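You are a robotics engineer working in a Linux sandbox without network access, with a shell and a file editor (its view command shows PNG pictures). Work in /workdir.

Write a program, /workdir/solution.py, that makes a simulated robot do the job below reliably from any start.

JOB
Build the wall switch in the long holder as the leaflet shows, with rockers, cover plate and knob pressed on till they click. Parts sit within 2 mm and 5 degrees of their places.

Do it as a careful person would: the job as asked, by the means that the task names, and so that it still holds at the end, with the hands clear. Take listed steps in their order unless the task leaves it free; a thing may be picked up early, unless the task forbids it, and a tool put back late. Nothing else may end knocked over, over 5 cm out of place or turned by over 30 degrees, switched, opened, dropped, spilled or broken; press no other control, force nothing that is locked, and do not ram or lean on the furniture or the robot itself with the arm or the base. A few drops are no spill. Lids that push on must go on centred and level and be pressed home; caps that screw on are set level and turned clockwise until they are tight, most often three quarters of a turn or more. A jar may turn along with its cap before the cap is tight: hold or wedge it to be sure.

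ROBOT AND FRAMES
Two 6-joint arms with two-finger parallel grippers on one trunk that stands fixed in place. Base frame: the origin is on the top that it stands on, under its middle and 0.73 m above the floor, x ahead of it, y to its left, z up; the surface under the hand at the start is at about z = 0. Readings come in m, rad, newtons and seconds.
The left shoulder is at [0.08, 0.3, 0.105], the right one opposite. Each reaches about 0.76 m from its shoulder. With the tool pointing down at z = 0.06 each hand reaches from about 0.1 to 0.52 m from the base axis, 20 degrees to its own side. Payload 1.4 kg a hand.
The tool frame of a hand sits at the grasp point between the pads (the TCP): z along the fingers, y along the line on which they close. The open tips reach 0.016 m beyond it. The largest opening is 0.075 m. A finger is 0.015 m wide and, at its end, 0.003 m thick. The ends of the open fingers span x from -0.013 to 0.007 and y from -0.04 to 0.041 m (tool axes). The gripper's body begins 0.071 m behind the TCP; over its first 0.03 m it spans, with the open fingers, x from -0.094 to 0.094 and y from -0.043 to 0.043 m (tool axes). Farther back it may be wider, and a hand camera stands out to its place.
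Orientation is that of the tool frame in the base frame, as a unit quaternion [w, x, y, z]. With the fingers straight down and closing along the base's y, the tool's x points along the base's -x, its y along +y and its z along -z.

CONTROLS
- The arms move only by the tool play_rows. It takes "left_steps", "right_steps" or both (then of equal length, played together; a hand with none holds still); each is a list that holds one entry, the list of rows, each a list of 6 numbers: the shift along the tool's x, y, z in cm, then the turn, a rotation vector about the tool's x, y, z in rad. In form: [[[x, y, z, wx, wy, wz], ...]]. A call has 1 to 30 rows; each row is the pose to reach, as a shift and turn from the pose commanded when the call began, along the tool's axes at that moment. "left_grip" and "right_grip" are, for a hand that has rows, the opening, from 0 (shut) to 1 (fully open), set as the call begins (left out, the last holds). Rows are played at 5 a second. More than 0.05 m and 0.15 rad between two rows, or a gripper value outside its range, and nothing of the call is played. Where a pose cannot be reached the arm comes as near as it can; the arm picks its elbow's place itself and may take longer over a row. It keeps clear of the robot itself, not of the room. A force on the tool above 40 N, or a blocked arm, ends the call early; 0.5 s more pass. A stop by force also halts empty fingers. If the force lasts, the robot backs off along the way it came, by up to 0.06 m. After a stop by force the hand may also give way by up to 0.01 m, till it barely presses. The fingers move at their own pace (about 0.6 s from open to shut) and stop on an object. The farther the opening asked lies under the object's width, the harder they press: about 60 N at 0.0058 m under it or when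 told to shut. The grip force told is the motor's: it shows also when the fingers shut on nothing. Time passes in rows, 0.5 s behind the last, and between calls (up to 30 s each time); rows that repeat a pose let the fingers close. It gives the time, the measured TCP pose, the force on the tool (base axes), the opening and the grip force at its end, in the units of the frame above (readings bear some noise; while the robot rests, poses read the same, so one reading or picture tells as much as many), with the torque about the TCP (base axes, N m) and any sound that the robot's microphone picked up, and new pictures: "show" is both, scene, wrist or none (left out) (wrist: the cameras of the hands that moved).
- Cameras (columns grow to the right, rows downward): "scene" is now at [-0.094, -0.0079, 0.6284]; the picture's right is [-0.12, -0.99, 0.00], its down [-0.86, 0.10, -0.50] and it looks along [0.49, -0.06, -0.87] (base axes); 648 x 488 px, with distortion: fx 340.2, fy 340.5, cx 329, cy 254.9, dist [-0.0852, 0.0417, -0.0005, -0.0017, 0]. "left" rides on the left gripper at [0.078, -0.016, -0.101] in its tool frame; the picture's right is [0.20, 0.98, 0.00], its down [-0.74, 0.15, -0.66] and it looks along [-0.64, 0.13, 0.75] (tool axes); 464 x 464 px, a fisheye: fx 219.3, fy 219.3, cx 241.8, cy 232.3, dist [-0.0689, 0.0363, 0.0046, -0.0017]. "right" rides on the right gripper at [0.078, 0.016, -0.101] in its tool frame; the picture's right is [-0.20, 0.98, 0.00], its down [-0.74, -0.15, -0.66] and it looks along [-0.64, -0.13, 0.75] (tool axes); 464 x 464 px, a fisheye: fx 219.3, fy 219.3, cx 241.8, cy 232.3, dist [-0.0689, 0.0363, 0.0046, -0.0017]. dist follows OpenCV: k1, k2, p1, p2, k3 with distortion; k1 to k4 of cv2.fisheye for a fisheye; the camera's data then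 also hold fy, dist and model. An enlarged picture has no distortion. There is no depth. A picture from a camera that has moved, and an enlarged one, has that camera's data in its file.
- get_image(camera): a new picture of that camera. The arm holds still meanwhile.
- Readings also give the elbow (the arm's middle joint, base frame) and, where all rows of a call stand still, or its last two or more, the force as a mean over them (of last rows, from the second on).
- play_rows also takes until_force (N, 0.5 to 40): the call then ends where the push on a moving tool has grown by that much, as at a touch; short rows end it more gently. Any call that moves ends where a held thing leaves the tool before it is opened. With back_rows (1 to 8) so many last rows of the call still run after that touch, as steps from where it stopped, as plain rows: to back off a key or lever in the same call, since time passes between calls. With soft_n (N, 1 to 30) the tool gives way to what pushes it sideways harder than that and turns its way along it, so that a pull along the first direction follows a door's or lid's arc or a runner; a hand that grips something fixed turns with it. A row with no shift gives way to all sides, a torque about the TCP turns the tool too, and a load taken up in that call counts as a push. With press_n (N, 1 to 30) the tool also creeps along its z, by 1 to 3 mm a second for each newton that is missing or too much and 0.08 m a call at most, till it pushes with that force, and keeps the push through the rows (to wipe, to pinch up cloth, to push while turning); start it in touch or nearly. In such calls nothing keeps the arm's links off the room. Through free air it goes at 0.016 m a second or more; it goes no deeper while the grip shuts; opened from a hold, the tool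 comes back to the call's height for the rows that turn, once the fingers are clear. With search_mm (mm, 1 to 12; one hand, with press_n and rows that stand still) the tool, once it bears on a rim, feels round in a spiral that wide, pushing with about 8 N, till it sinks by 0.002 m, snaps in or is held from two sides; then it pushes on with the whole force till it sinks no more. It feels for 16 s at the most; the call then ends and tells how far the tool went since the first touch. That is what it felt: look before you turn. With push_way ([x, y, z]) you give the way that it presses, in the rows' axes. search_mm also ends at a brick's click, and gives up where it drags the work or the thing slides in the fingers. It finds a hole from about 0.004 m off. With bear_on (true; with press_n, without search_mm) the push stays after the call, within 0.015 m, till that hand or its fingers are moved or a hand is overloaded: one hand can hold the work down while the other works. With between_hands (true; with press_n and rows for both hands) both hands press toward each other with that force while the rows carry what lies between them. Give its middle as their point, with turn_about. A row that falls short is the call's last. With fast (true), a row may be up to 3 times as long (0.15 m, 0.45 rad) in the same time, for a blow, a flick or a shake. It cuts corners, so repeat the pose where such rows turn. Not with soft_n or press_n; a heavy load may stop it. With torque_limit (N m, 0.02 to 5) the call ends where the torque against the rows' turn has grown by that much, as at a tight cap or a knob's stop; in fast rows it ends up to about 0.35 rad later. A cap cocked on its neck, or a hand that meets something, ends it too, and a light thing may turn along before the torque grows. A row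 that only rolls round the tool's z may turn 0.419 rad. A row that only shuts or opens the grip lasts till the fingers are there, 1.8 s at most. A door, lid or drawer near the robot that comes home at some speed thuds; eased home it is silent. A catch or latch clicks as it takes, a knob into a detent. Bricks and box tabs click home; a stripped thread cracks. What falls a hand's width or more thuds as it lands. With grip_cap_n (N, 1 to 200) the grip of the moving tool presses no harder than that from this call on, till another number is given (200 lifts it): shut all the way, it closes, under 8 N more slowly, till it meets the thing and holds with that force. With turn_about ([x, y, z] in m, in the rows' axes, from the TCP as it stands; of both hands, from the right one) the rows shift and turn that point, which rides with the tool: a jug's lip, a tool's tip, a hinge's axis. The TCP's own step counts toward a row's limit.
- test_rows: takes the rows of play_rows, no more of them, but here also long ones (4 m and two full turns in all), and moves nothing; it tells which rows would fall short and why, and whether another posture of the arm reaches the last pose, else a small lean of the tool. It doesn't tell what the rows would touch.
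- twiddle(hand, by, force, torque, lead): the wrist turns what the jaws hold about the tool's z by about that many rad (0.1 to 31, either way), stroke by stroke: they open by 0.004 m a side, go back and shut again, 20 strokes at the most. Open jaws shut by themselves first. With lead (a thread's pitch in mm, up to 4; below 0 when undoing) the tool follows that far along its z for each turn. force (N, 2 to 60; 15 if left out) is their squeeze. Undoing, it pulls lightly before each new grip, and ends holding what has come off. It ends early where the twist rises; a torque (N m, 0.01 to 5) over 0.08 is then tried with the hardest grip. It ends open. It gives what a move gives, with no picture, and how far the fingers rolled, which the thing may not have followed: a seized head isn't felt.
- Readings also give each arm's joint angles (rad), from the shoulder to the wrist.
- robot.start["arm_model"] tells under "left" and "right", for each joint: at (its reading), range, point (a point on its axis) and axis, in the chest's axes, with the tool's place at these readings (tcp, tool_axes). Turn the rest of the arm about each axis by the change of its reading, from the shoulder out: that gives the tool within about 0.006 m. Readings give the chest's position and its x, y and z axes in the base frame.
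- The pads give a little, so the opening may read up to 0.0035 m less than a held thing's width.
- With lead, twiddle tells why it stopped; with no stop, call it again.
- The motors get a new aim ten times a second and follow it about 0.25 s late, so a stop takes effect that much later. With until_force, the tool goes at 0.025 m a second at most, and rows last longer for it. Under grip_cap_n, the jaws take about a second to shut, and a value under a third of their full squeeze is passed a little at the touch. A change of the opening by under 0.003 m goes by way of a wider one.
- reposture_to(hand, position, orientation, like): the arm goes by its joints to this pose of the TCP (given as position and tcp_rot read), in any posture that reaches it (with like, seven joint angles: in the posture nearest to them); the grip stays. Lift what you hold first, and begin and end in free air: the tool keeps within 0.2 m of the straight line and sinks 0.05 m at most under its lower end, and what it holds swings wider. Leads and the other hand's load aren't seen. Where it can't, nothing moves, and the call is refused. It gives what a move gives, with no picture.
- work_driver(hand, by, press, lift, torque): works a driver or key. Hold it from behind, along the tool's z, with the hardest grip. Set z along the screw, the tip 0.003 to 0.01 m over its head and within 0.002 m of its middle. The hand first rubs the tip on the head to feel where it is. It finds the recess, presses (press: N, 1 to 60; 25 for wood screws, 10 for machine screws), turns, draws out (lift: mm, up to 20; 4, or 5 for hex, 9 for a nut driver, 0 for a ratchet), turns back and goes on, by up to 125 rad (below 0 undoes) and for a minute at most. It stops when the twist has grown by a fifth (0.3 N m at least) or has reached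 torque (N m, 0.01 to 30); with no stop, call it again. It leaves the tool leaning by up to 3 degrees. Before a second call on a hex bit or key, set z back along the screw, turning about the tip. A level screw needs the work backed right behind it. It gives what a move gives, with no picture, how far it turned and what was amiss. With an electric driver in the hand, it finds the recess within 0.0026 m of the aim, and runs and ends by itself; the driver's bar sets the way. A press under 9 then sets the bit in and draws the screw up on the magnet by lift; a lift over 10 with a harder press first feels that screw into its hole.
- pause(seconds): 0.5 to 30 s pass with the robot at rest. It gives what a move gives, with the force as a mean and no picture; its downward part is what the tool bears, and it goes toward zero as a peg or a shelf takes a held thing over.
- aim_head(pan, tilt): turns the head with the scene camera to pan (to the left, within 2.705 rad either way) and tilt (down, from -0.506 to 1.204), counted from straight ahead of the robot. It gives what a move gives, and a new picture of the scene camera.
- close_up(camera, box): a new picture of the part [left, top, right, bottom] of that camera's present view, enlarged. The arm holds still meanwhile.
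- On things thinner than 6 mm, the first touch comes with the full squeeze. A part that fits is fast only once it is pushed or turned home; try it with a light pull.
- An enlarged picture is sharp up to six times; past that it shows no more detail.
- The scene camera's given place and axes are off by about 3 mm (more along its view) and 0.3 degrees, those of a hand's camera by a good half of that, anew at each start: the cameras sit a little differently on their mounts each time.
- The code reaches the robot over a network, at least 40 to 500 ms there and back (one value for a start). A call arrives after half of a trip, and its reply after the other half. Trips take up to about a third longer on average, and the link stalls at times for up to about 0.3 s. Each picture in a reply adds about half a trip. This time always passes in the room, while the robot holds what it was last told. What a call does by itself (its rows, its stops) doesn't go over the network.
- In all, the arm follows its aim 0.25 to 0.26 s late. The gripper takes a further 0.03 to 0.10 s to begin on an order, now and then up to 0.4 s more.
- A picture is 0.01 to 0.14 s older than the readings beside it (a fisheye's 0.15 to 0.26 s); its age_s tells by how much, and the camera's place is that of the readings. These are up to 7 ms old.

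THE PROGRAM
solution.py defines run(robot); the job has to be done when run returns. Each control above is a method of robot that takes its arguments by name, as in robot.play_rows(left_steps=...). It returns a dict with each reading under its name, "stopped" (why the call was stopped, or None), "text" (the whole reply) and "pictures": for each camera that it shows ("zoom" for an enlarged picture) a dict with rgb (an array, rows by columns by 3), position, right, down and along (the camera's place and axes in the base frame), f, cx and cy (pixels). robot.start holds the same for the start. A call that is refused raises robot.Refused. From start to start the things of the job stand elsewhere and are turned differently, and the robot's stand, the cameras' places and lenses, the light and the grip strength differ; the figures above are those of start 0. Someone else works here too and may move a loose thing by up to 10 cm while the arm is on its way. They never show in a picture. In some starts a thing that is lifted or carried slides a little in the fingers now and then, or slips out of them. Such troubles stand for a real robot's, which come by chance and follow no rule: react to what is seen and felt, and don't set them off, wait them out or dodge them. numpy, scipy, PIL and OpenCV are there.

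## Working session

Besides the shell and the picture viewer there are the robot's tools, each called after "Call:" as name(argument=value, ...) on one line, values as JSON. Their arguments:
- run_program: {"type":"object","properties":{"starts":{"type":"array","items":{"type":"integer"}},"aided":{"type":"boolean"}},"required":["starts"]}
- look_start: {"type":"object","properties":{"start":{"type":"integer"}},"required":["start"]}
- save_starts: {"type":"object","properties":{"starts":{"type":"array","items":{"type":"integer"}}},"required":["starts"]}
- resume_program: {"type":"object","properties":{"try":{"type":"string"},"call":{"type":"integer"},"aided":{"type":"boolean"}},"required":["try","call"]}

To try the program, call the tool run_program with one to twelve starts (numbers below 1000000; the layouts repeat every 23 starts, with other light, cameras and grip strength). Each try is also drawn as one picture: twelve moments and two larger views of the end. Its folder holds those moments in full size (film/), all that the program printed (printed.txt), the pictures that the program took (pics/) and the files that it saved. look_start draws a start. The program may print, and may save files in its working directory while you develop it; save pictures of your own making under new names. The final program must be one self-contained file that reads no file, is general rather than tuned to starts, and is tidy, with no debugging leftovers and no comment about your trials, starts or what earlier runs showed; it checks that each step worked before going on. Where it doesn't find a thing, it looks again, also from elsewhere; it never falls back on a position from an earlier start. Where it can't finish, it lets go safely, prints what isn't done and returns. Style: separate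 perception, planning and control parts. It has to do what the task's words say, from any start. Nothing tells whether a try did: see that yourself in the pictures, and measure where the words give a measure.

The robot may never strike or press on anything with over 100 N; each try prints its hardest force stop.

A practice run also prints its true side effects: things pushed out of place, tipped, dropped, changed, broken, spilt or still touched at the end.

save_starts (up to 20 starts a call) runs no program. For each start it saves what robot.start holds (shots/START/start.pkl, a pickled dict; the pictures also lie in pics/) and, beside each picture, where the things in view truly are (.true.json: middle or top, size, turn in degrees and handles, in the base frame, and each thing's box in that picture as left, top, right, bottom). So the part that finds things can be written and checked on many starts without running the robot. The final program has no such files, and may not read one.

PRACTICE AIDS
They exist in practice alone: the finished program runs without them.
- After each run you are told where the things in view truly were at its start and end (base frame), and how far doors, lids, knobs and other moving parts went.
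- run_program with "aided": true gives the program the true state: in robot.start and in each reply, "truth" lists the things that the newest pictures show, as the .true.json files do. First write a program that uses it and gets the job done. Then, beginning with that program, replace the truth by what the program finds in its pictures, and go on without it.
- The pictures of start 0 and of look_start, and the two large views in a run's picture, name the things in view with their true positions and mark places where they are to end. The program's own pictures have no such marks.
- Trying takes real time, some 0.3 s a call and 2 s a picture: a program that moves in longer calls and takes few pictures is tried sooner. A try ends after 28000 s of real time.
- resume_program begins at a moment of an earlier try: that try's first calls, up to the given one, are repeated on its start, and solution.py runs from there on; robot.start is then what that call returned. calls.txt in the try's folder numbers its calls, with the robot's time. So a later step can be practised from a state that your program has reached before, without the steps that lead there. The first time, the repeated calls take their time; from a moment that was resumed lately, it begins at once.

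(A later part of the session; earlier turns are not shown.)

Call:
run_program(starts=[58,59,60,61,62,63,64,65,66,67,68,71])

```text
start 58: the program ran to its end; ended at 764 s after 435 calls; force stops 0; side effects: none; picture: runs/023_start58/film.png
truly, at the start (base frame, m): switch frame middle [0.009, -0.191, 0.006], turned 23.0 degrees; switch body middle [0.349, -0.265, 0.01], turned 163.0 degrees; contact slider middle [0.128, -0.072, 0.006], turned 86.0 degrees; switch body middle [0.377, -0.315, 0.01], turned -35.0 degrees; contact slider middle [0.426, -0.2, 0.006], turned 17.0 degrees; switch body middle [0.605, -0.208, 0.01], turned 55.0 degrees; contact slider middle [0.292, -0.486, 0.006], turned -78.0 degrees; dimmer module middle [0.144, -0.254, 0.015], turned 65.0 degrees; red rocker middle [0.349, -0.169, 0.006], turned 145.0 degrees; white rocker middle [0.501, -0.257, 0.006], turned -157.0 degrees; white rocker middle [0.342, -0.442, 0.006], turned -17.0 degrees; cover plate middle [0.193, 0.011, 0.004], turned 145.0 degrees; dimmer knob middle [0.246, -0.291, 0.008], turned -139.0 degrees; contact deck middle [0.527, -0.491, 0.008], turned -48.0 degrees; contact deck middle [0.594, -0.424, 0.008], turned -40.0 degrees; contact deck middle [0.661, -0.357, 0.008], turned -51.0 degrees
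truly, at the end (base frame, m): switch frame middle [0.226, -0.135, 0.017], turned -45.0 degrees; switch body middle [0.217, -0.126, 0.024], turned -45.0 degrees; switch body middle [0.199, -0.108, 0.024], turned 135.0 degrees; contact slider middle [0.199, -0.109, 0.034], turned -136.0 degrees; switch body middle [0.235, -0.144, 0.024], turned -45.0 degrees; dimmer module middle [0.253, -0.162, 0.029], turned 135.0 degrees; red rocker middle [0.199, -0.108, 0.039], turned -45.0 degrees; white rocker middle [0.235, -0.144, 0.039], turned -46.0 degrees; white rocker middle [0.217, -0.126, 0.039], turned 135.0 degrees; cover plate middle [0.226, -0.135, 0.027], turned -45.0 degrees; dimmer knob middle [0.253, -0.162, 0.042], turned 87.0 degrees; wall switch leaflet middle [0.468, 0.021, 0.133], turned -39.0 degrees; contact deck middle [0.527, -0.491, 0.008], turned -48.0 degrees
The wall switch is built.

start 59: the program ran to its end; ended at 839 s after 473 calls; force stops 0; side effects: none; picture: runs/023_start59/film.png
truly, at the start (base frame, m): switch frame middle [0.24, 0.355, 0.006], turned 24.0 degrees; switch body middle [0.213, 0.079, 0.01], turned 15.0 degrees; contact slider middle [0.229, 0.144, 0.006], turned 131.0 degrees; switch body middle [0.218, -0.019, 0.01], turned -167.0 degrees; contact slider middle [0.216, -0.109, 0.006], turned -149.0 degrees; switch body middle [0.413, -0.282, 0.01], turned 60.0 degrees; contact slider middle [0.301, -0.176, 0.006], turned -96.0 degrees; dimmer module middle [0.132, -0.124, 0.015], turned -171.0 degrees; red rocker middle [0.319, -0.27, 0.006], turned 64.0 degrees; white rocker middle [0.359, 0.223, 0.006], turned 147.0 degrees; white rocker middle [0.213, -0.246, 0.006], turned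 73.0 degrees; cover plate middle [0.387, 0.335, 0.004], turned 82.0 degrees; dimmer knob middle [0.414, 0.111, 0.008], turned 103.0 degrees; contact deck middle [0.37, -0.37, 0.008], turned -85.0 degrees; contact deck middle [0.465, -0.37, 0.008], turned -96.0 degrees; wall switch leaflet middle [0.562, 0.204, 0.133], turned -92.0 degrees
truly, at the end (base frame, m): switch frame middle [0.315, 0.095, 0.017], turned -90.0 degrees; switch body middle [0.315, 0.108, 0.024], turned -91.0 degrees; switch body middle [0.315, 0.083, 0.024], turned 90.0 degrees; dimmer module middle [0.315, 0.058, 0.029], turned 90.0 degrees; red rocker middle [0.315, 0.133, 0.039], turned 90.0 degrees; white rocker middle [0.315, 0.108, 0.039], turned 90.0 degrees; white rocker middle [0.315, 0.083, 0.039], turned 90.0 degrees; cover plate middle [0.315, 0.095, 0.027], turned 90.0 degrees; dimmer knob middle [0.315, 0.058, 0.042], turned -135.0 degrees; rear plate middle [0.275, -0.49, 0.041], turned -86.0 degrees; contact deck middle [0.275, -0.37, 0.008], turned -93.0 degrees; front plate middle [0.37, -0.49, 0.009], turned -95.0 degrees; contact deck middle [0.37, -0.37, 0.008], turned -85.0 degrees; marking plate middle [0.465, -0.49, 0.004], turned -83.0 degrees; contact deck middle [0.465, -0.37, 0.008], turned -96.0 degrees
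dimmer knob: the holder cannot be made out from the hand
dimmer knob: the holder cannot be made out from the hand
The wall switch is built.

start 60: the program ran to its end; ended at 708 s after 356 calls; force stops 0; side effects: none; picture: runs/023_start60/film.png
truly, at the start (base frame, m): switch frame middle [0.263, 0.203, 0.006], turned -89.0 degrees; switch body middle [0.186, 0.166, 0.01], turned 57.0 degrees; contact slider middle [0.174, 0.064, 0.006], turned 159.0 degrees; switch body middle [0.18, -0.047, 0.01], turned -23.0 degrees; contact slider middle [0.219, 0.013, 0.006], turned -44.0 degrees; switch body middle [0.291, -0.136, 0.01], turned -55.0 degrees; contact slider middle [0.439, -0.25, 0.006], turned -97.0 degrees; dimmer module middle [0.328, -0.208, 0.015], turned 138.0 degrees; red rocker middle [0.44, -0.082, 0.006], turned -32.0 degrees; white rocker middle [0.366, -0.146, 0.006], turned -152.0 degrees; white rocker middle [0.346, -0.287, 0.006], turned 100.0 degrees; cover plate middle [0.384, 0.154, 0.004], turned -26.0 degrees; dimmer knob middle [0.177, 0.022, 0.008], turned 99.0 degrees; contact deck middle [0.37, -0.47, 0.008], turned -85.0 degrees; contact deck middle [0.465, -0.47, 0.008], turned -96.0 degrees; contact deck middle [0.275, -0.47, 0.008], turned -93.0 degrees
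truly, at the end (base frame, m): switch frame middle [0.315, -0.005, 0.017], turned -90.0 degrees; switch body middle [0.314, -0.017, 0.024], turned 90.0 degrees; dimmer module middle [0.315, -0.042, 0.029], turned -90.0 degrees; red rocker middle [0.315, 0.033, 0.039], turned 90.0 degrees; white rocker middle [0.315, 0.008, 0.039], turned -90.0 degrees; white rocker middle [0.314, -0.017, 0.039], turned -90.0 degrees; cover plate middle [0.315, -0.005, 0.027], turned -90.0 degrees; dimmer knob middle [0.315, -0.042, 0.042], turned 9.0 degrees; contact deck middle [0.275, -0.47, 0.008], turned -93.0 degrees; rear plate middle [0.275, -0.59, 0.041], turned -86.0 degrees; contact deck middle [0.37, -0.47, 0.008], turned -85.0 degrees; front plate middle [0.37, -0.59, 0.009], turned -95.0 degrees; contact deck middle [0.465, -0.47, 0.008], turned -96.0 degrees; marking plate middle [0.465, -0.59, 0.004], turned -83.0 degrees
switch body: the switch body cannot be made out in the fingers
The wall switch is built.

start 61: the program ran to its end; ended at 1253 s after 613 calls; force stops 0; side effects: none; picture: runs/023_start61/film.png
truly, at the start (base frame, m): switch frame middle [0.187, 0.405, 0.006], turned 31.0 degrees; switch body middle [0.186, 0.127, 0.01], turned 78.0 degrees; contact slider middle [0.198, 0.318, 0.006], turned 3.0 degrees; switch body middle [0.145, -0.13, 0.01], turned -87.0 degrees; contact slider middle [0.249, 0.05, 0.006], turned -156.0 degrees; switch body middle [0.434, 0.247, 0.01], turned 93.0 degrees; contact slider middle [0.171, -0.066, 0.006], turned -100.0 degrees; dimmer module middle [0.452, -0.105, 0.015], turned 113.0 degrees; red rocker middle [0.352, 0.003, 0.006], turned 2.0 degrees; white rocker middle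 [0.356, 0.072, 0.006], turned 91.0 degrees; white rocker middle [0.429, 0.095, 0.006], turned -160.0 degrees; cover plate middle [0.364, 0.413, 0.004], turned 101.0 degrees; dimmer knob middle [0.289, -0.119, 0.008], turned -3.0 degrees; contact deck middle [0.37, -0.27, 0.008], turned -85.0 degrees; contact deck middle [0.465, -0.27, 0.008], turned -96.0 degrees; front plate middle [0.37, -0.39, 0.009], turned -95.0 degrees
truly, at the end (base frame, m): switch frame middle [0.315, 0.195, 0.017], turned -90.0 degrees; switch body middle [0.315, 0.183, 0.024], turned -90.0 degrees; switch body middle [0.314, 0.208, 0.024], turned -90.0 degrees; dimmer module middle [0.314, 0.158, 0.029], turned 90.0 degrees; red rocker middle [0.315, 0.233, 0.039], turned 89.0 degrees; white rocker middle [0.314, 0.208, 0.039], turned -90.0 degrees; white rocker middle [0.315, 0.183, 0.039], turned 90.0 degrees; cover plate middle [0.315, 0.195, 0.027], turned -90.0 degrees; dimmer knob middle [0.314, 0.158, 0.042], turned 58.0 degrees; rear plate middle [0.275, -0.39, 0.041], turned -86.0 degrees; contact deck middle [0.275, -0.27, 0.008], turned -93.0 degrees; front plate middle [0.37, -0.39, 0.009], turned -95.0 degrees; contact deck middle [0.37, -0.27, 0.008], turned -85.0 degrees; marking plate middle [0.465, -0.39, 0.004], turned -83.0 degrees; flat spindle middle [0.455, -0.68, 0.048], turned -90.0 degrees
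switch frame: the left arm was stopped: stopped in row 14 (left hand): the held thing left the tool; the commanded pose is now the measured one
switch frame: the left arm was stopped: stopped in row 18 (left hand): the held thing left the tool; the commanded pose is now the measured one
switch body: the switch body is not where it was seen
dimmer knob: the dimmer knob did not go in
dimmer knob: the dimmer knob did not go in
The wall switch is built.

start 62: the program ran to its end; ended at 337 s after 205 calls; force stops 0; side effects: none; picture: runs/023_start62/film.png
truly, at the start (base frame, m): switch frame middle [0.198, 0.376, 0.006], turned 89.0 degrees; switch body middle [0.142, 0.22, 0.01], turned -111.0 degrees; contact slider middle [0.281, 0.062, 0.006], turned -43.0 degrees; switch body middle [0.38, -0.181, 0.01], turned 150.0 degrees; contact slider middle [0.33, 0.056, 0.006], turned -93.0 degrees; switch body middle [0.098, -0.034, 0.01], turned 53.0 degrees; contact slider middle [0.279, 0.349, 0.006], turned -14.0 degrees; dimmer module middle [0.219, -0.122, 0.015], turned -88.0 degrees; red rocker middle [0.098, 0.094, 0.006], turned 141.0 degrees; white rocker middle [0.27, -0.186, 0.006], turned 82.0 degrees; white rocker middle [0.18, 0.153, 0.006], turned -108.0 degrees; cover plate middle [0.294, 0.525, 0.004], turned -95.0 degrees; dimmer knob middle [0.425, 0.052, 0.008], turned -112.0 degrees; contact deck middle [0.37, -0.27, 0.008], turned -85.0 degrees; contact deck middle [0.465, -0.27, 0.008], turned -96.0 degrees; front plate middle [0.37, -0.39, 0.009], turned -95.0 degrees
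truly, at the end (base frame, m): switch frame middle [0.315, 0.195, 0.017], turned 90.0 degrees; switch body middle [0.055, 0.249, 0.01], turned -112.0 degrees; contact slider middle [0.281, 0.062, 0.006], turned -43.0 degrees; switch body middle [0.314, 0.233, 0.024], turned -90.0 degrees; contact slider middle [0.33, 0.056, 0.006], turned -93.0 degrees; switch body middle [0.314, 0.208, 0.024], turned -90.0 degrees; contact slider middle [0.279, 0.349, 0.006], turned -14.0 degrees; dimmer module middle [0.219, -0.122, 0.015], turned -88.0 degrees; red rocker middle [0.098, 0.094, 0.006], turned 141.0 degrees; white rocker middle [0.27, -0.186, 0.006], turned 82.0 degrees; white rocker middle [0.18, 0.153, 0.006], turned -108.0 degrees; cover plate middle [0.294, 0.525, 0.004], turned -95.0 degrees; dimmer knob middle [0.425, 0.052, 0.008], turned -112.0 degrees; rear plate middle [0.275, -0.39, 0.041], turned -86.0 degrees; contact deck middle [0.275, -0.27, 0.008], turned -93.0 degrees; front plate middle [0.37, -0.39, 0.009], turned -95.0 degrees
switch frame: the switch frame is not where it was seen
switch body: the switch body is not where it was seen
Stopped: the switch body could not be fitted.
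Not fitted: switch body, dimmer module, contact slider, contact slider, contact slider, red rocker, white rocker, white rocker, cover plate, dimmer knob

start 63: the program ran to its end; ended at 612 s after 356 calls; force stops 0; side effects: none; picture: runs/023_start63/film.png
truly, at the start (base frame, m): switch frame middle [0.301, 0.341, 0.006], turned 83.0 degrees; switch body middle [0.173, -0.08, 0.01], turned 131.0 degrees; contact slider middle [0.373, 0.006, 0.006], turned -42.0 degrees; switch body middle [0.302, -0.154, 0.01], turned -27.0 degrees; contact slider middle [0.409, -0.207, 0.006], turned -82.0 degrees; switch body middle [0.432, -0.152, 0.01], turned 62.0 degrees; contact slider middle [0.419, 0.053, 0.006], turned -90.0 degrees; dimmer module middle [0.403, 0.116, 0.015], turned -178.0 degrees; red rocker middle [0.232, -0.037, 0.006], turned -170.0 degrees; white rocker middle [0.194, -0.138, 0.006], turned -5.0 degrees; white rocker middle [0.431, -0.039, 0.006], turned -60.0 degrees; cover plate middle [0.196, 0.198, 0.004], turned 67.0 degrees; dimmer knob middle [0.356, -0.119, 0.008], turned 139.0 degrees; contact deck middle [0.37, -0.32, 0.008], turned -85.0 degrees; contact deck middle [0.465, -0.32, 0.008], turned -96.0 degrees; contact deck middle [0.275, -0.32, 0.008], turned -93.0 degrees
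truly, at the end (base frame, m): switch frame middle [0.315, 0.145, 0.017], turned 90.0 degrees; switch body middle [0.315, 0.183, 0.024], turned -90.0 degrees; contact slider middle [0.315, 0.183, 0.034], turned -179.0 degrees; switch body middle [0.315, 0.158, 0.024], turned -90.0 degrees; switch body middle [0.315, 0.133, 0.024], turned 90.0 degrees; contact slider middle [0.315, 0.158, 0.034], turned -180.0 degrees; dimmer module middle [0.315, 0.108, 0.029], turned 90.0 degrees; red rocker middle [0.315, 0.183, 0.039], turned 91.0 degrees; white rocker middle [0.315, 0.158, 0.039], turned -90.0 degrees; white rocker middle [0.315, 0.133, 0.039], turned -90.0 degrees; cover plate middle [0.315, 0.145, 0.027], turned 90.0 degrees; dimmer knob middle [0.315, 0.108, 0.042], turned -101.0 degrees; rear plate middle [0.275, -0.44, 0.041], turned -86.0 degrees; contact deck middle [0.275, -0.32, 0.008], turned -93.0 degrees; front plate middle [0.37, -0.44, 0.009], turned -95.0 degrees; contact deck middle [0.37, -0.32, 0.008], turned -85.0 degrees
switch body: the switch body is not where it was seen
The wall switch is built.

start 64: the program ran to its end; ended at 894 s after 401 calls; force stops 0; side effects: none; picture: runs/023_start64/film.png
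truly, at the start (base frame, m): switch frame middle [0.223, 0.241, 0.006], turned 102.0 degrees; switch body middle [0.322, -0.193, 0.01], turned 160.0 degrees; contact slider middle [0.399, -0.204, 0.006], turned 52.0 degrees; switch body middle [0.184, 0.117, 0.01], turned 117.0 degrees; contact slider middle [0.367, -0.36, 0.006], turned 146.0 degrees; switch body middle [0.207, -0.315, 0.01], turned 35.0 degrees; contact slider middle [0.113, -0.036, 0.006], turned 52.0 degrees; dimmer module middle [0.473, -0.384, 0.015], turned -99.0 degrees; red rocker middle [0.404, -0.092, 0.006], turned -29.0 degrees; white rocker middle [0.227, -0.237, 0.006], turned -52.0 degrees; white rocker middle [0.363, -0.287, 0.006], turned 69.0 degrees; cover plate middle [0.371, 0.304, 0.004], turned -172.0 degrees; dimmer knob middle [0.239, 0.089, 0.008], turned 114.0 degrees; contact deck middle [0.37, -0.47, 0.008], turned -85.0 degrees; contact deck middle [0.465, -0.47, 0.008], turned -96.0 degrees; contact deck middle [0.275, -0.47, 0.008], turned -93.0 degrees
truly, at the end (base frame, m): switch frame middle [0.315, -0.005, 0.017], turned 90.0 degrees; switch body middle [0.316, -0.017, 0.024], turned -90.0 degrees; dimmer module middle [0.315, -0.043, 0.029], turned -90.0 degrees; red rocker middle [0.315, 0.032, 0.039], turned 89.0 degrees; white rocker middle [0.315, 0.008, 0.039], turned 89.0 degrees; white rocker middle [0.316, -0.017, 0.039], turned -91.0 degrees; cover plate middle [0.315, -0.005, 0.027], turned 90.0 degrees; dimmer knob middle [0.315, -0.043, 0.042], turned -95.0 degrees; contact deck middle [0.275, -0.47, 0.008], turned -93.0 degrees; rear plate middle [0.275, -0.59, 0.041], turned -86.0 degrees; contact deck middle [0.37, -0.47, 0.008], turned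 -85.0 degrees; front plate middle [0.37, -0.59, 0.009], turned -95.0 degrees; contact deck middle [0.465, -0.47, 0.008], turned -96.0 degrees; marking plate middle [0.465, -0.59, 0.004], turned -83.0 degrees
dimmer module: the dimmer module is not where it was seen
The wall switch is built.

start 65: the program ran to its end; ended at 778 s after 414 calls; force stops 0; side effects: none; picture: runs/023_start65/film.png
truly, at the start (base frame, m): switch frame middle [0.2, 0.485, 0.006], turned -31.0 degrees; switch body middle [0.45, 0.246, 0.01], turned -140.0 degrees; contact slider middle [0.104, -0.013, 0.006], turned 21.0 degrees; switch body middle [0.567, -0.103, 0.01], turned -123.0 degrees; contact slider middle [0.224, 0.139, 0.006], turned -84.0 degrees; switch body middle [0.45, 0.128, 0.01], turned -24.0 degrees; contact slider middle [0.327, -0.177, 0.006], turned -146.0 degrees; dimmer module middle [0.111, 0.039, 0.015], turned -124.0 degrees; red rocker middle [0.206, 0.291, 0.006], turned -100.0 degrees; white rocker middle [0.33, 0.02, 0.006], turned 72.0 degrees; white rocker middle [0.399, 0.232, 0.006], turned 8.0 degrees; cover plate middle [0.355, 0.505, 0.004], turned -133.0 degrees; dimmer knob middle [0.226, -0.087, 0.008], turned 173.0 degrees; contact deck middle [0.37, -0.27, 0.008], turned -85.0 degrees; contact deck middle [0.465, -0.27, 0.008], turned -96.0 degrees; front plate middle [0.37, -0.39, 0.009], turned -95.0 degrees
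truly, at the end (base frame, m): switch frame middle [0.315, 0.195, 0.017], turned 90.0 degrees; switch body middle [0.315, 0.207, 0.024], turned 90.0 degrees; switch body middle [0.315, 0.182, 0.024], turned 90.0 degrees; switch body middle [0.315, 0.232, 0.024], turned 90.0 degrees; dimmer module middle [0.315, 0.157, 0.029], turned -90.0 degrees; red rocker middle [0.315, 0.232, 0.039], turned 90.0 degrees; white rocker middle [0.315, 0.182, 0.039], turned 90.0 degrees; white rocker middle [0.315, 0.207, 0.039], turned 90.0 degrees; cover plate middle [0.315, 0.195, 0.027], turned -90.0 degrees; dimmer knob middle [0.315, 0.157, 0.042], turned -95.0 degrees; rear plate middle [0.275, -0.39, 0.041], turned -86.0 degrees; contact deck middle [0.275, -0.27, 0.008], turned -93.0 degrees; front plate middle [0.37, -0.39, 0.009], turned -95.0 degrees; contact deck middle [0.37, -0.27, 0.008], turned -85.0 degrees; marking plate middle [0.465, -0.39, 0.004], turned -83.0 degrees; flat spindle middle [0.455, -0.68, 0.048], turned -90.0 degrees
The wall switch is built.

start 66: the program ran to its end; ended at 725 s after 347 calls; force stops 0; side effects: none; picture: runs/023_start66/film.png
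truly, at the start (base frame, m): switch frame middle [0.161, 0.079, 0.006], turned -7.0 degrees; switch body middle [0.2, -0.166, 0.01], turned -163.0 degrees; contact slider middle [0.406, 0.175, 0.006], turned -173.0 degrees; switch body middle [0.35, -0.054, 0.01], turned 27.0 degrees; contact slider middle [0.426, 0.027, 0.006], turned 73.0 degrees; switch body middle [0.432, -0.202, 0.01], turned 49.0 degrees; contact slider middle [0.353, -0.219, 0.006], turned -158.0 degrees; dimmer module middle [0.253, -0.058, 0.015], turned 11.0 degrees; red rocker middle [0.149, -0.211, 0.006], turned 16.0 degrees; white rocker middle [0.118, -0.009, 0.006], turned 65.0 degrees; white rocker middle [0.42, 0.127, 0.006], turned -57.0 degrees; cover plate middle [0.353, 0.303, 0.004], turned 147.0 degrees; dimmer knob middle [0.178, -0.005, 0.008], turned 100.0 degrees; contact deck middle [0.37, -0.37, 0.008], turned -85.0 degrees; contact deck middle [0.465, -0.37, 0.008], turned -96.0 degrees; contact deck middle [0.275, -0.37, 0.008], turned -93.0 degrees
truly, at the end (base frame, m): switch frame middle [0.315, 0.095, 0.017], turned 90.0 degrees; switch body middle [0.316, 0.107, 0.024], turned -90.0 degrees; contact slider middle [0.316, 0.133, 0.034], turned 180.0 degrees; contact slider middle [0.316, 0.106, 0.034], turned 0.0 degrees; dimmer module middle [0.316, 0.057, 0.029], turned 90.0 degrees; red rocker middle [0.316, 0.132, 0.039], turned 90.0 degrees; white rocker middle [0.316, 0.082, 0.039], turned 90.0 degrees; white rocker middle [0.316, 0.107, 0.039], turned -90.0 degrees; cover plate middle [0.315, 0.095, 0.027], turned 90.0 degrees; dimmer knob middle [0.316, 0.057, 0.042], turned -168.0 degrees; rear plate middle [0.275, -0.49, 0.041], turned -86.0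 degrees; contact deck middle [0.275, -0.37, 0.008], turned -93.0 degrees; front plate middle [0.37, -0.49, 0.009], turned -95.0 degrees; contact deck middle [0.37, -0.37, 0.008], turned -85.0 degrees; marking plate middle [0.465, -0.49, 0.004], turned -83.0 degrees; contact deck middle [0.465, -0.37, 0.008], turned -96.0 degrees
switch frame: the switch frame is not where it was seen
The wall switch is built.

start 67: the program ran to its end; ended at 626 s after 371 calls; force stops 0; side effects: none; picture: runs/023_start67/film.png
truly, at the start (base frame, m): switch frame middle [0.093, 0.093, 0.006], turned -179.0 degrees; switch body middle [0.452, -0.449, 0.01], turned 79.0 degrees; contact slider middle [0.155, -0.044, 0.006], turned -99.0 degrees; switch body middle [0.175, -0.441, 0.01], turned -145.0 degrees; switch body middle [0.214, -0.014, 0.01], turned -145.0 degrees; contact slider middle [0.409, -0.327, 0.006], turned -72.0 degrees; dimmer module middle [0.299, -0.371, 0.015], turned 8.0 degrees; red rocker middle [0.317, -0.252, 0.006], turned 85.0 degrees; white rocker middle [0.243, -0.209, 0.006], turned -158.0 degrees; white rocker middle [0.16, -0.217, 0.006], turned -138.0 degrees; cover plate middle [0.374, 0.183, 0.004], turned -135.0 degrees; dimmer knob middle [0.205, -0.135, 0.008], turned -27.0 degrees; wall switch leaflet middle [0.568, -0.122, 0.133], turned -85.0 degrees; contact deck middle [0.37, -0.57, 0.008], turned -85.0 degrees; contact deck middle [0.465, -0.57, 0.008], turned -96.0 degrees; contact deck middle [0.275, -0.57, 0.008], turned -93.0 degrees
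truly, at the end (base frame, m): switch frame middle [0.315, -0.105, 0.017], turned -90.0 degrees; switch body middle [0.314, -0.117, 0.024], turned -90.0 degrees; switch body middle [0.315, -0.068, 0.024], turned -90.0 degrees; switch body middle [0.315, -0.093, 0.024], turned -90.0 degrees; dimmer module middle [0.315, -0.142, 0.029], turned 90.0 degrees; red rocker middle [0.315, -0.068, 0.039], turned -90.0 degrees; white rocker middle [0.315, -0.093, 0.039], turned -92.0 degrees; white rocker middle [0.314, -0.117, 0.039], turned -90.0 degrees; cover plate middle [0.315, -0.105, 0.027], turned 90.0 degrees; dimmer knob middle [0.315, -0.142, 0.042], turned 94.0 degrees; contact deck middle [0.275, -0.57, 0.008], turned -93.0 degrees; rear plate middle [0.275, -0.69, 0.041], turned -86.0 degrees; contact deck middle [0.37, -0.57, 0.008], turned -85.0 degrees; front plate middle [0.37, -0.69, 0.009], turned -95.0 degrees; contact deck middle [0.465, -0.57, 0.008], turned -96.0 degrees; marking plate middle [0.465, -0.69, 0.004], turned -83.0 degrees
The wall switch is built.

start 68: the program ran to its end; ended at 775 s after 435 calls; force stops 0; side effects: none; picture: runs/023_start68/film.png
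truly, at the start (base frame, m): switch frame middle [0.232, 0.34, 0.006], turned -25.0 degrees; switch body middle [0.205, 0.082, 0.01], turned 16.0 degrees; contact slider middle [0.203, 0.011, 0.006], turned 76.0 degrees; switch body middle [0.107, 0.055, 0.01], turned -71.0 degrees; contact slider middle [0.315, 0.008, 0.006], turned -155.0 degrees; switch body middle [0.527, -0.075, 0.01], turned -104.0 degrees; contact slider middle [0.347, -0.086, 0.006], turned 33.0 degrees; dimmer module middle [0.171, 0.142, 0.015], turned -159.0 degrees; red rocker middle [0.292, -0.201, 0.006], turned -105.0 degrees; white rocker middle [0.283, -0.092, 0.006], turned -108.0 degrees; white rocker middle [0.445, 0.017, 0.006], turned 170.0 degrees; cover plate middle [0.385, 0.419, 0.004], turned -52.0 degrees; dimmer knob middle [0.1, -0.117, 0.008], turned -3.0 degrees; contact deck middle [0.37, -0.32, 0.008], turned -85.0 degrees; contact deck middle [0.465, -0.32, 0.008], turned -96.0 degrees; contact deck middle [0.275, -0.32, 0.008], turned -93.0 degrees
truly, at the end (base frame, m): switch frame middle [0.315, 0.145, 0.017], turned -90.0 degrees; switch body middle [0.314, 0.158, 0.024], turned -90.0 degrees; contact slider middle [0.314, 0.183, 0.034], turned 0.0 degrees; switch body middle [0.314, 0.133, 0.024], turned -90.0 degrees; dimmer module middle [0.315, 0.108, 0.029], turned 90.0 degrees; red rocker middle [0.314, 0.183, 0.039], turned -91.0 degrees; white rocker middle [0.314, 0.158, 0.039], turned -89.0 degrees; white rocker middle [0.314, 0.133, 0.039], turned 90.0 degrees; cover plate middle [0.315, 0.145, 0.027], turned -90.0 degrees; dimmer knob middle [0.315, 0.108, 0.042], turned 89.0 degrees; rear plate middle [0.275, -0.44, 0.041], turned -86.0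 degrees; contact deck middle [0.275, -0.32, 0.008], turned -93.0 degrees; front plate middle [0.37, -0.44, 0.009], turned -95.0 degrees; contact deck middle [0.37, -0.32, 0.008], turned -85.0 degrees; marking plate middle [0.465, -0.44, 0.004], turned -83.0 degrees; contact deck middle [0.465, -0.32, 0.008], turned -96.0 degrees
contact slider: the contact slider did not go in
The wall switch is built.

start 71: the program ran to its end; ended at 1038 s after 420 calls; force stops 0; side effects: none; picture: runs/023_start71/film.png
truly, at the start (base frame, m): switch frame middle [0.103, -0.114, 0.006], turned -41.0 degrees; switch body middle [0.323, -0.282, 0.01], turned 151.0 degrees; contact slider middle [0.4, -0.037, 0.006], turned 165.0 degrees; switch body middle [0.472, -0.478, 0.01], turned -82.0 degrees; contact slider middle [0.169, -0.28, 0.006], turned -164.0 degrees; switch body middle [0.295, -0.481, 0.01], turned 28.0 degrees; contact slider middle [0.487, -0.134, 0.006], turned 108.0 degrees; dimmer module middle [0.544, -0.181, 0.015], turned -81.0 degrees; red rocker middle [0.412, -0.117, 0.006], turned -35.0 degrees; white rocker middle [0.614, -0.282, 0.006], turned 84.0 degrees; white rocker middle [0.451, -0.276, 0.006], turned 38.0 degrees; cover plate middle [0.181, 0.049, 0.004], turned -75.0 degrees; dimmer knob middle [0.156, -0.224, 0.008], turned 21.0 degrees; wall switch leaflet middle [0.493, 0.077, 0.133], turned -48.0 degrees; contact deck middle [0.598, -0.491, 0.008], turned -48.0 degrees; contact deck middle [0.665, -0.424, 0.008], turned -40.0 degrees
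truly, at the end (base frame, m): switch frame middle [0.297, -0.134, 0.017], turned -45.0 degrees; switch body middle [0.288, -0.126, 0.024], turned -45.0 degrees; contact slider middle [0.27, -0.108, 0.034], turned -135.0 degrees; switch body middle [0.305, -0.143, 0.024], turned 135.0 degrees; switch body middle [0.27, -0.108, 0.024], turned -45.0 degrees; contact slider middle [0.288, -0.126, 0.034], turned -135.0 degrees; dimmer module middle [0.323, -0.161, 0.029], turned 135.0 degrees; red rocker middle [0.27, -0.108, 0.039], turned 134.0 degrees; white rocker middle [0.305, -0.143, 0.039], turned 135.0 degrees; white rocker middle [0.288, -0.126, 0.039], turned 134.0 degrees; cover plate middle [0.297, -0.134, 0.027], turned -45.0 degrees; dimmer knob middle [0.323, -0.161, 0.042], turned -144.0 degrees; wall switch leaflet middle [0.493, 0.077, 0.133], turned -48.0 degrees
switch frame: the switch frame is not in the fingers
dimmer knob: the dimmer knob has shifted too far in the fingers
The wall switch is built.
```

```bash
cd /workdir; ls; ls src dev snap; wc -l src/*.py; ls runs | tail -30; cat dev/lg.sh; cat dev/build.py
```

```text
dev
pics
runs
shots
snap
solution.py
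src
start0
dev:
__pycache__
base.py
build.py
calib.py
calib2.py
calibf.py
cl.sh
colours.py
data.py
e.py
ed.py
exp1.py
fitbody.py
hooks.py
layouts.pkl
lg.sh
lib.py
m.png
m2.png
mont.py
ov.py
ov2.py
p_drop.py
p_pole.py
p_probe.py
p_self.py
p_stance.py
p_tip.py
pa.sh
plan_all.py
pole2.py
sd.py
show.py
sim.py
sim.sh
spy.py
st.py
stats.py
t1.py
t10.py
t11.py
t12.py
t2.py
t20.pkl
t20.py
t21.py
t22.py
t23.py
t24.py
t25.py
t26.pkl
t26.py
t27.py
t28.py
t29.py
t3.py
t30.py
t31.py
t4.py
t5.py
t6.py
t7.py
t8.py
t9.py
tum.py

snap:
s1
s2
s3
s4
s5
s6

src:
00_head.py
10_geometry.py
20_shape.py
25_kit.py
27_hand.py
30_view.py
40_detect.py
42_tumbled.py
45_estimate.py
50_kinematics.py
55_steps.py
57_plan.py
60_arm.py
65_scout.py
70_fitter.py
    28 src/00_head.py
   131 src/10_geometry.py
   117 src/20_shape.py
   178 src/25_kit.py
    66 src/27_hand.py
   222 src/30_view.py
   111 src/40_detect.py
   127 src/42_tumbled.py
    67 src/45_estimate.py
    81 src/50_kinematics.py
   106 src/55_steps.py
   328 src/57_plan.py
   233 src/60_arm.py
   101 src/65_scout.py
   388 src/70_fitter.py
  2284 total
021_start3
021_start4
021_start49
021_start5
021_start52
021_start6
022_start0
022_start1
022_start2
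022_start35
022_start39
022_start4
022_start48
022_start49
022_start5
022_start50
022_start52
022_start6
023_start58
023_start59
023_start60
023_start61
023_start62
023_start63
023_start64
023_start65
023_start66
023_start67
023_start68
023_start71
# lg.sh run from to
awk -v a=$2 -v b=$3 '$1>=a && $1<=b' /workdir/runs/$1/log.txt | cut -d' ' -f1,3- | sed -E 's/ +/ /g; s/\[ /[/g; s/ \]/]/g; s/\.( |\])/\1/g; s/-0( |\])/0\1/g; s/([ [-])0\./\1./g' | cut -c1-${4:-200}
"""python build.py [final|debug] -> solution.py"""
import glob,sys
parts=[open(f).read().strip('\n') for f in sorted(glob.glob('/workdir/src/*.py'))]
text='\n\n\n'.join(parts)+'\n'
mode=sys.argv[1] if len(sys.argv)>1 else 'debug'
if mode!='final':
    text+=f'\n\nimport sys; sys.path.insert(0,"/workdir/dev")\nexec(compile(open("/workdir/dev/hooks.py").read(),"hooks.py","exec"))\nOPT={dict(a.split("=",1) for a in sys.argv[2:])!r}\n'
open('/workdir/solution.py','w').write(text); print(mode,text.count('\n'),'lines')
```

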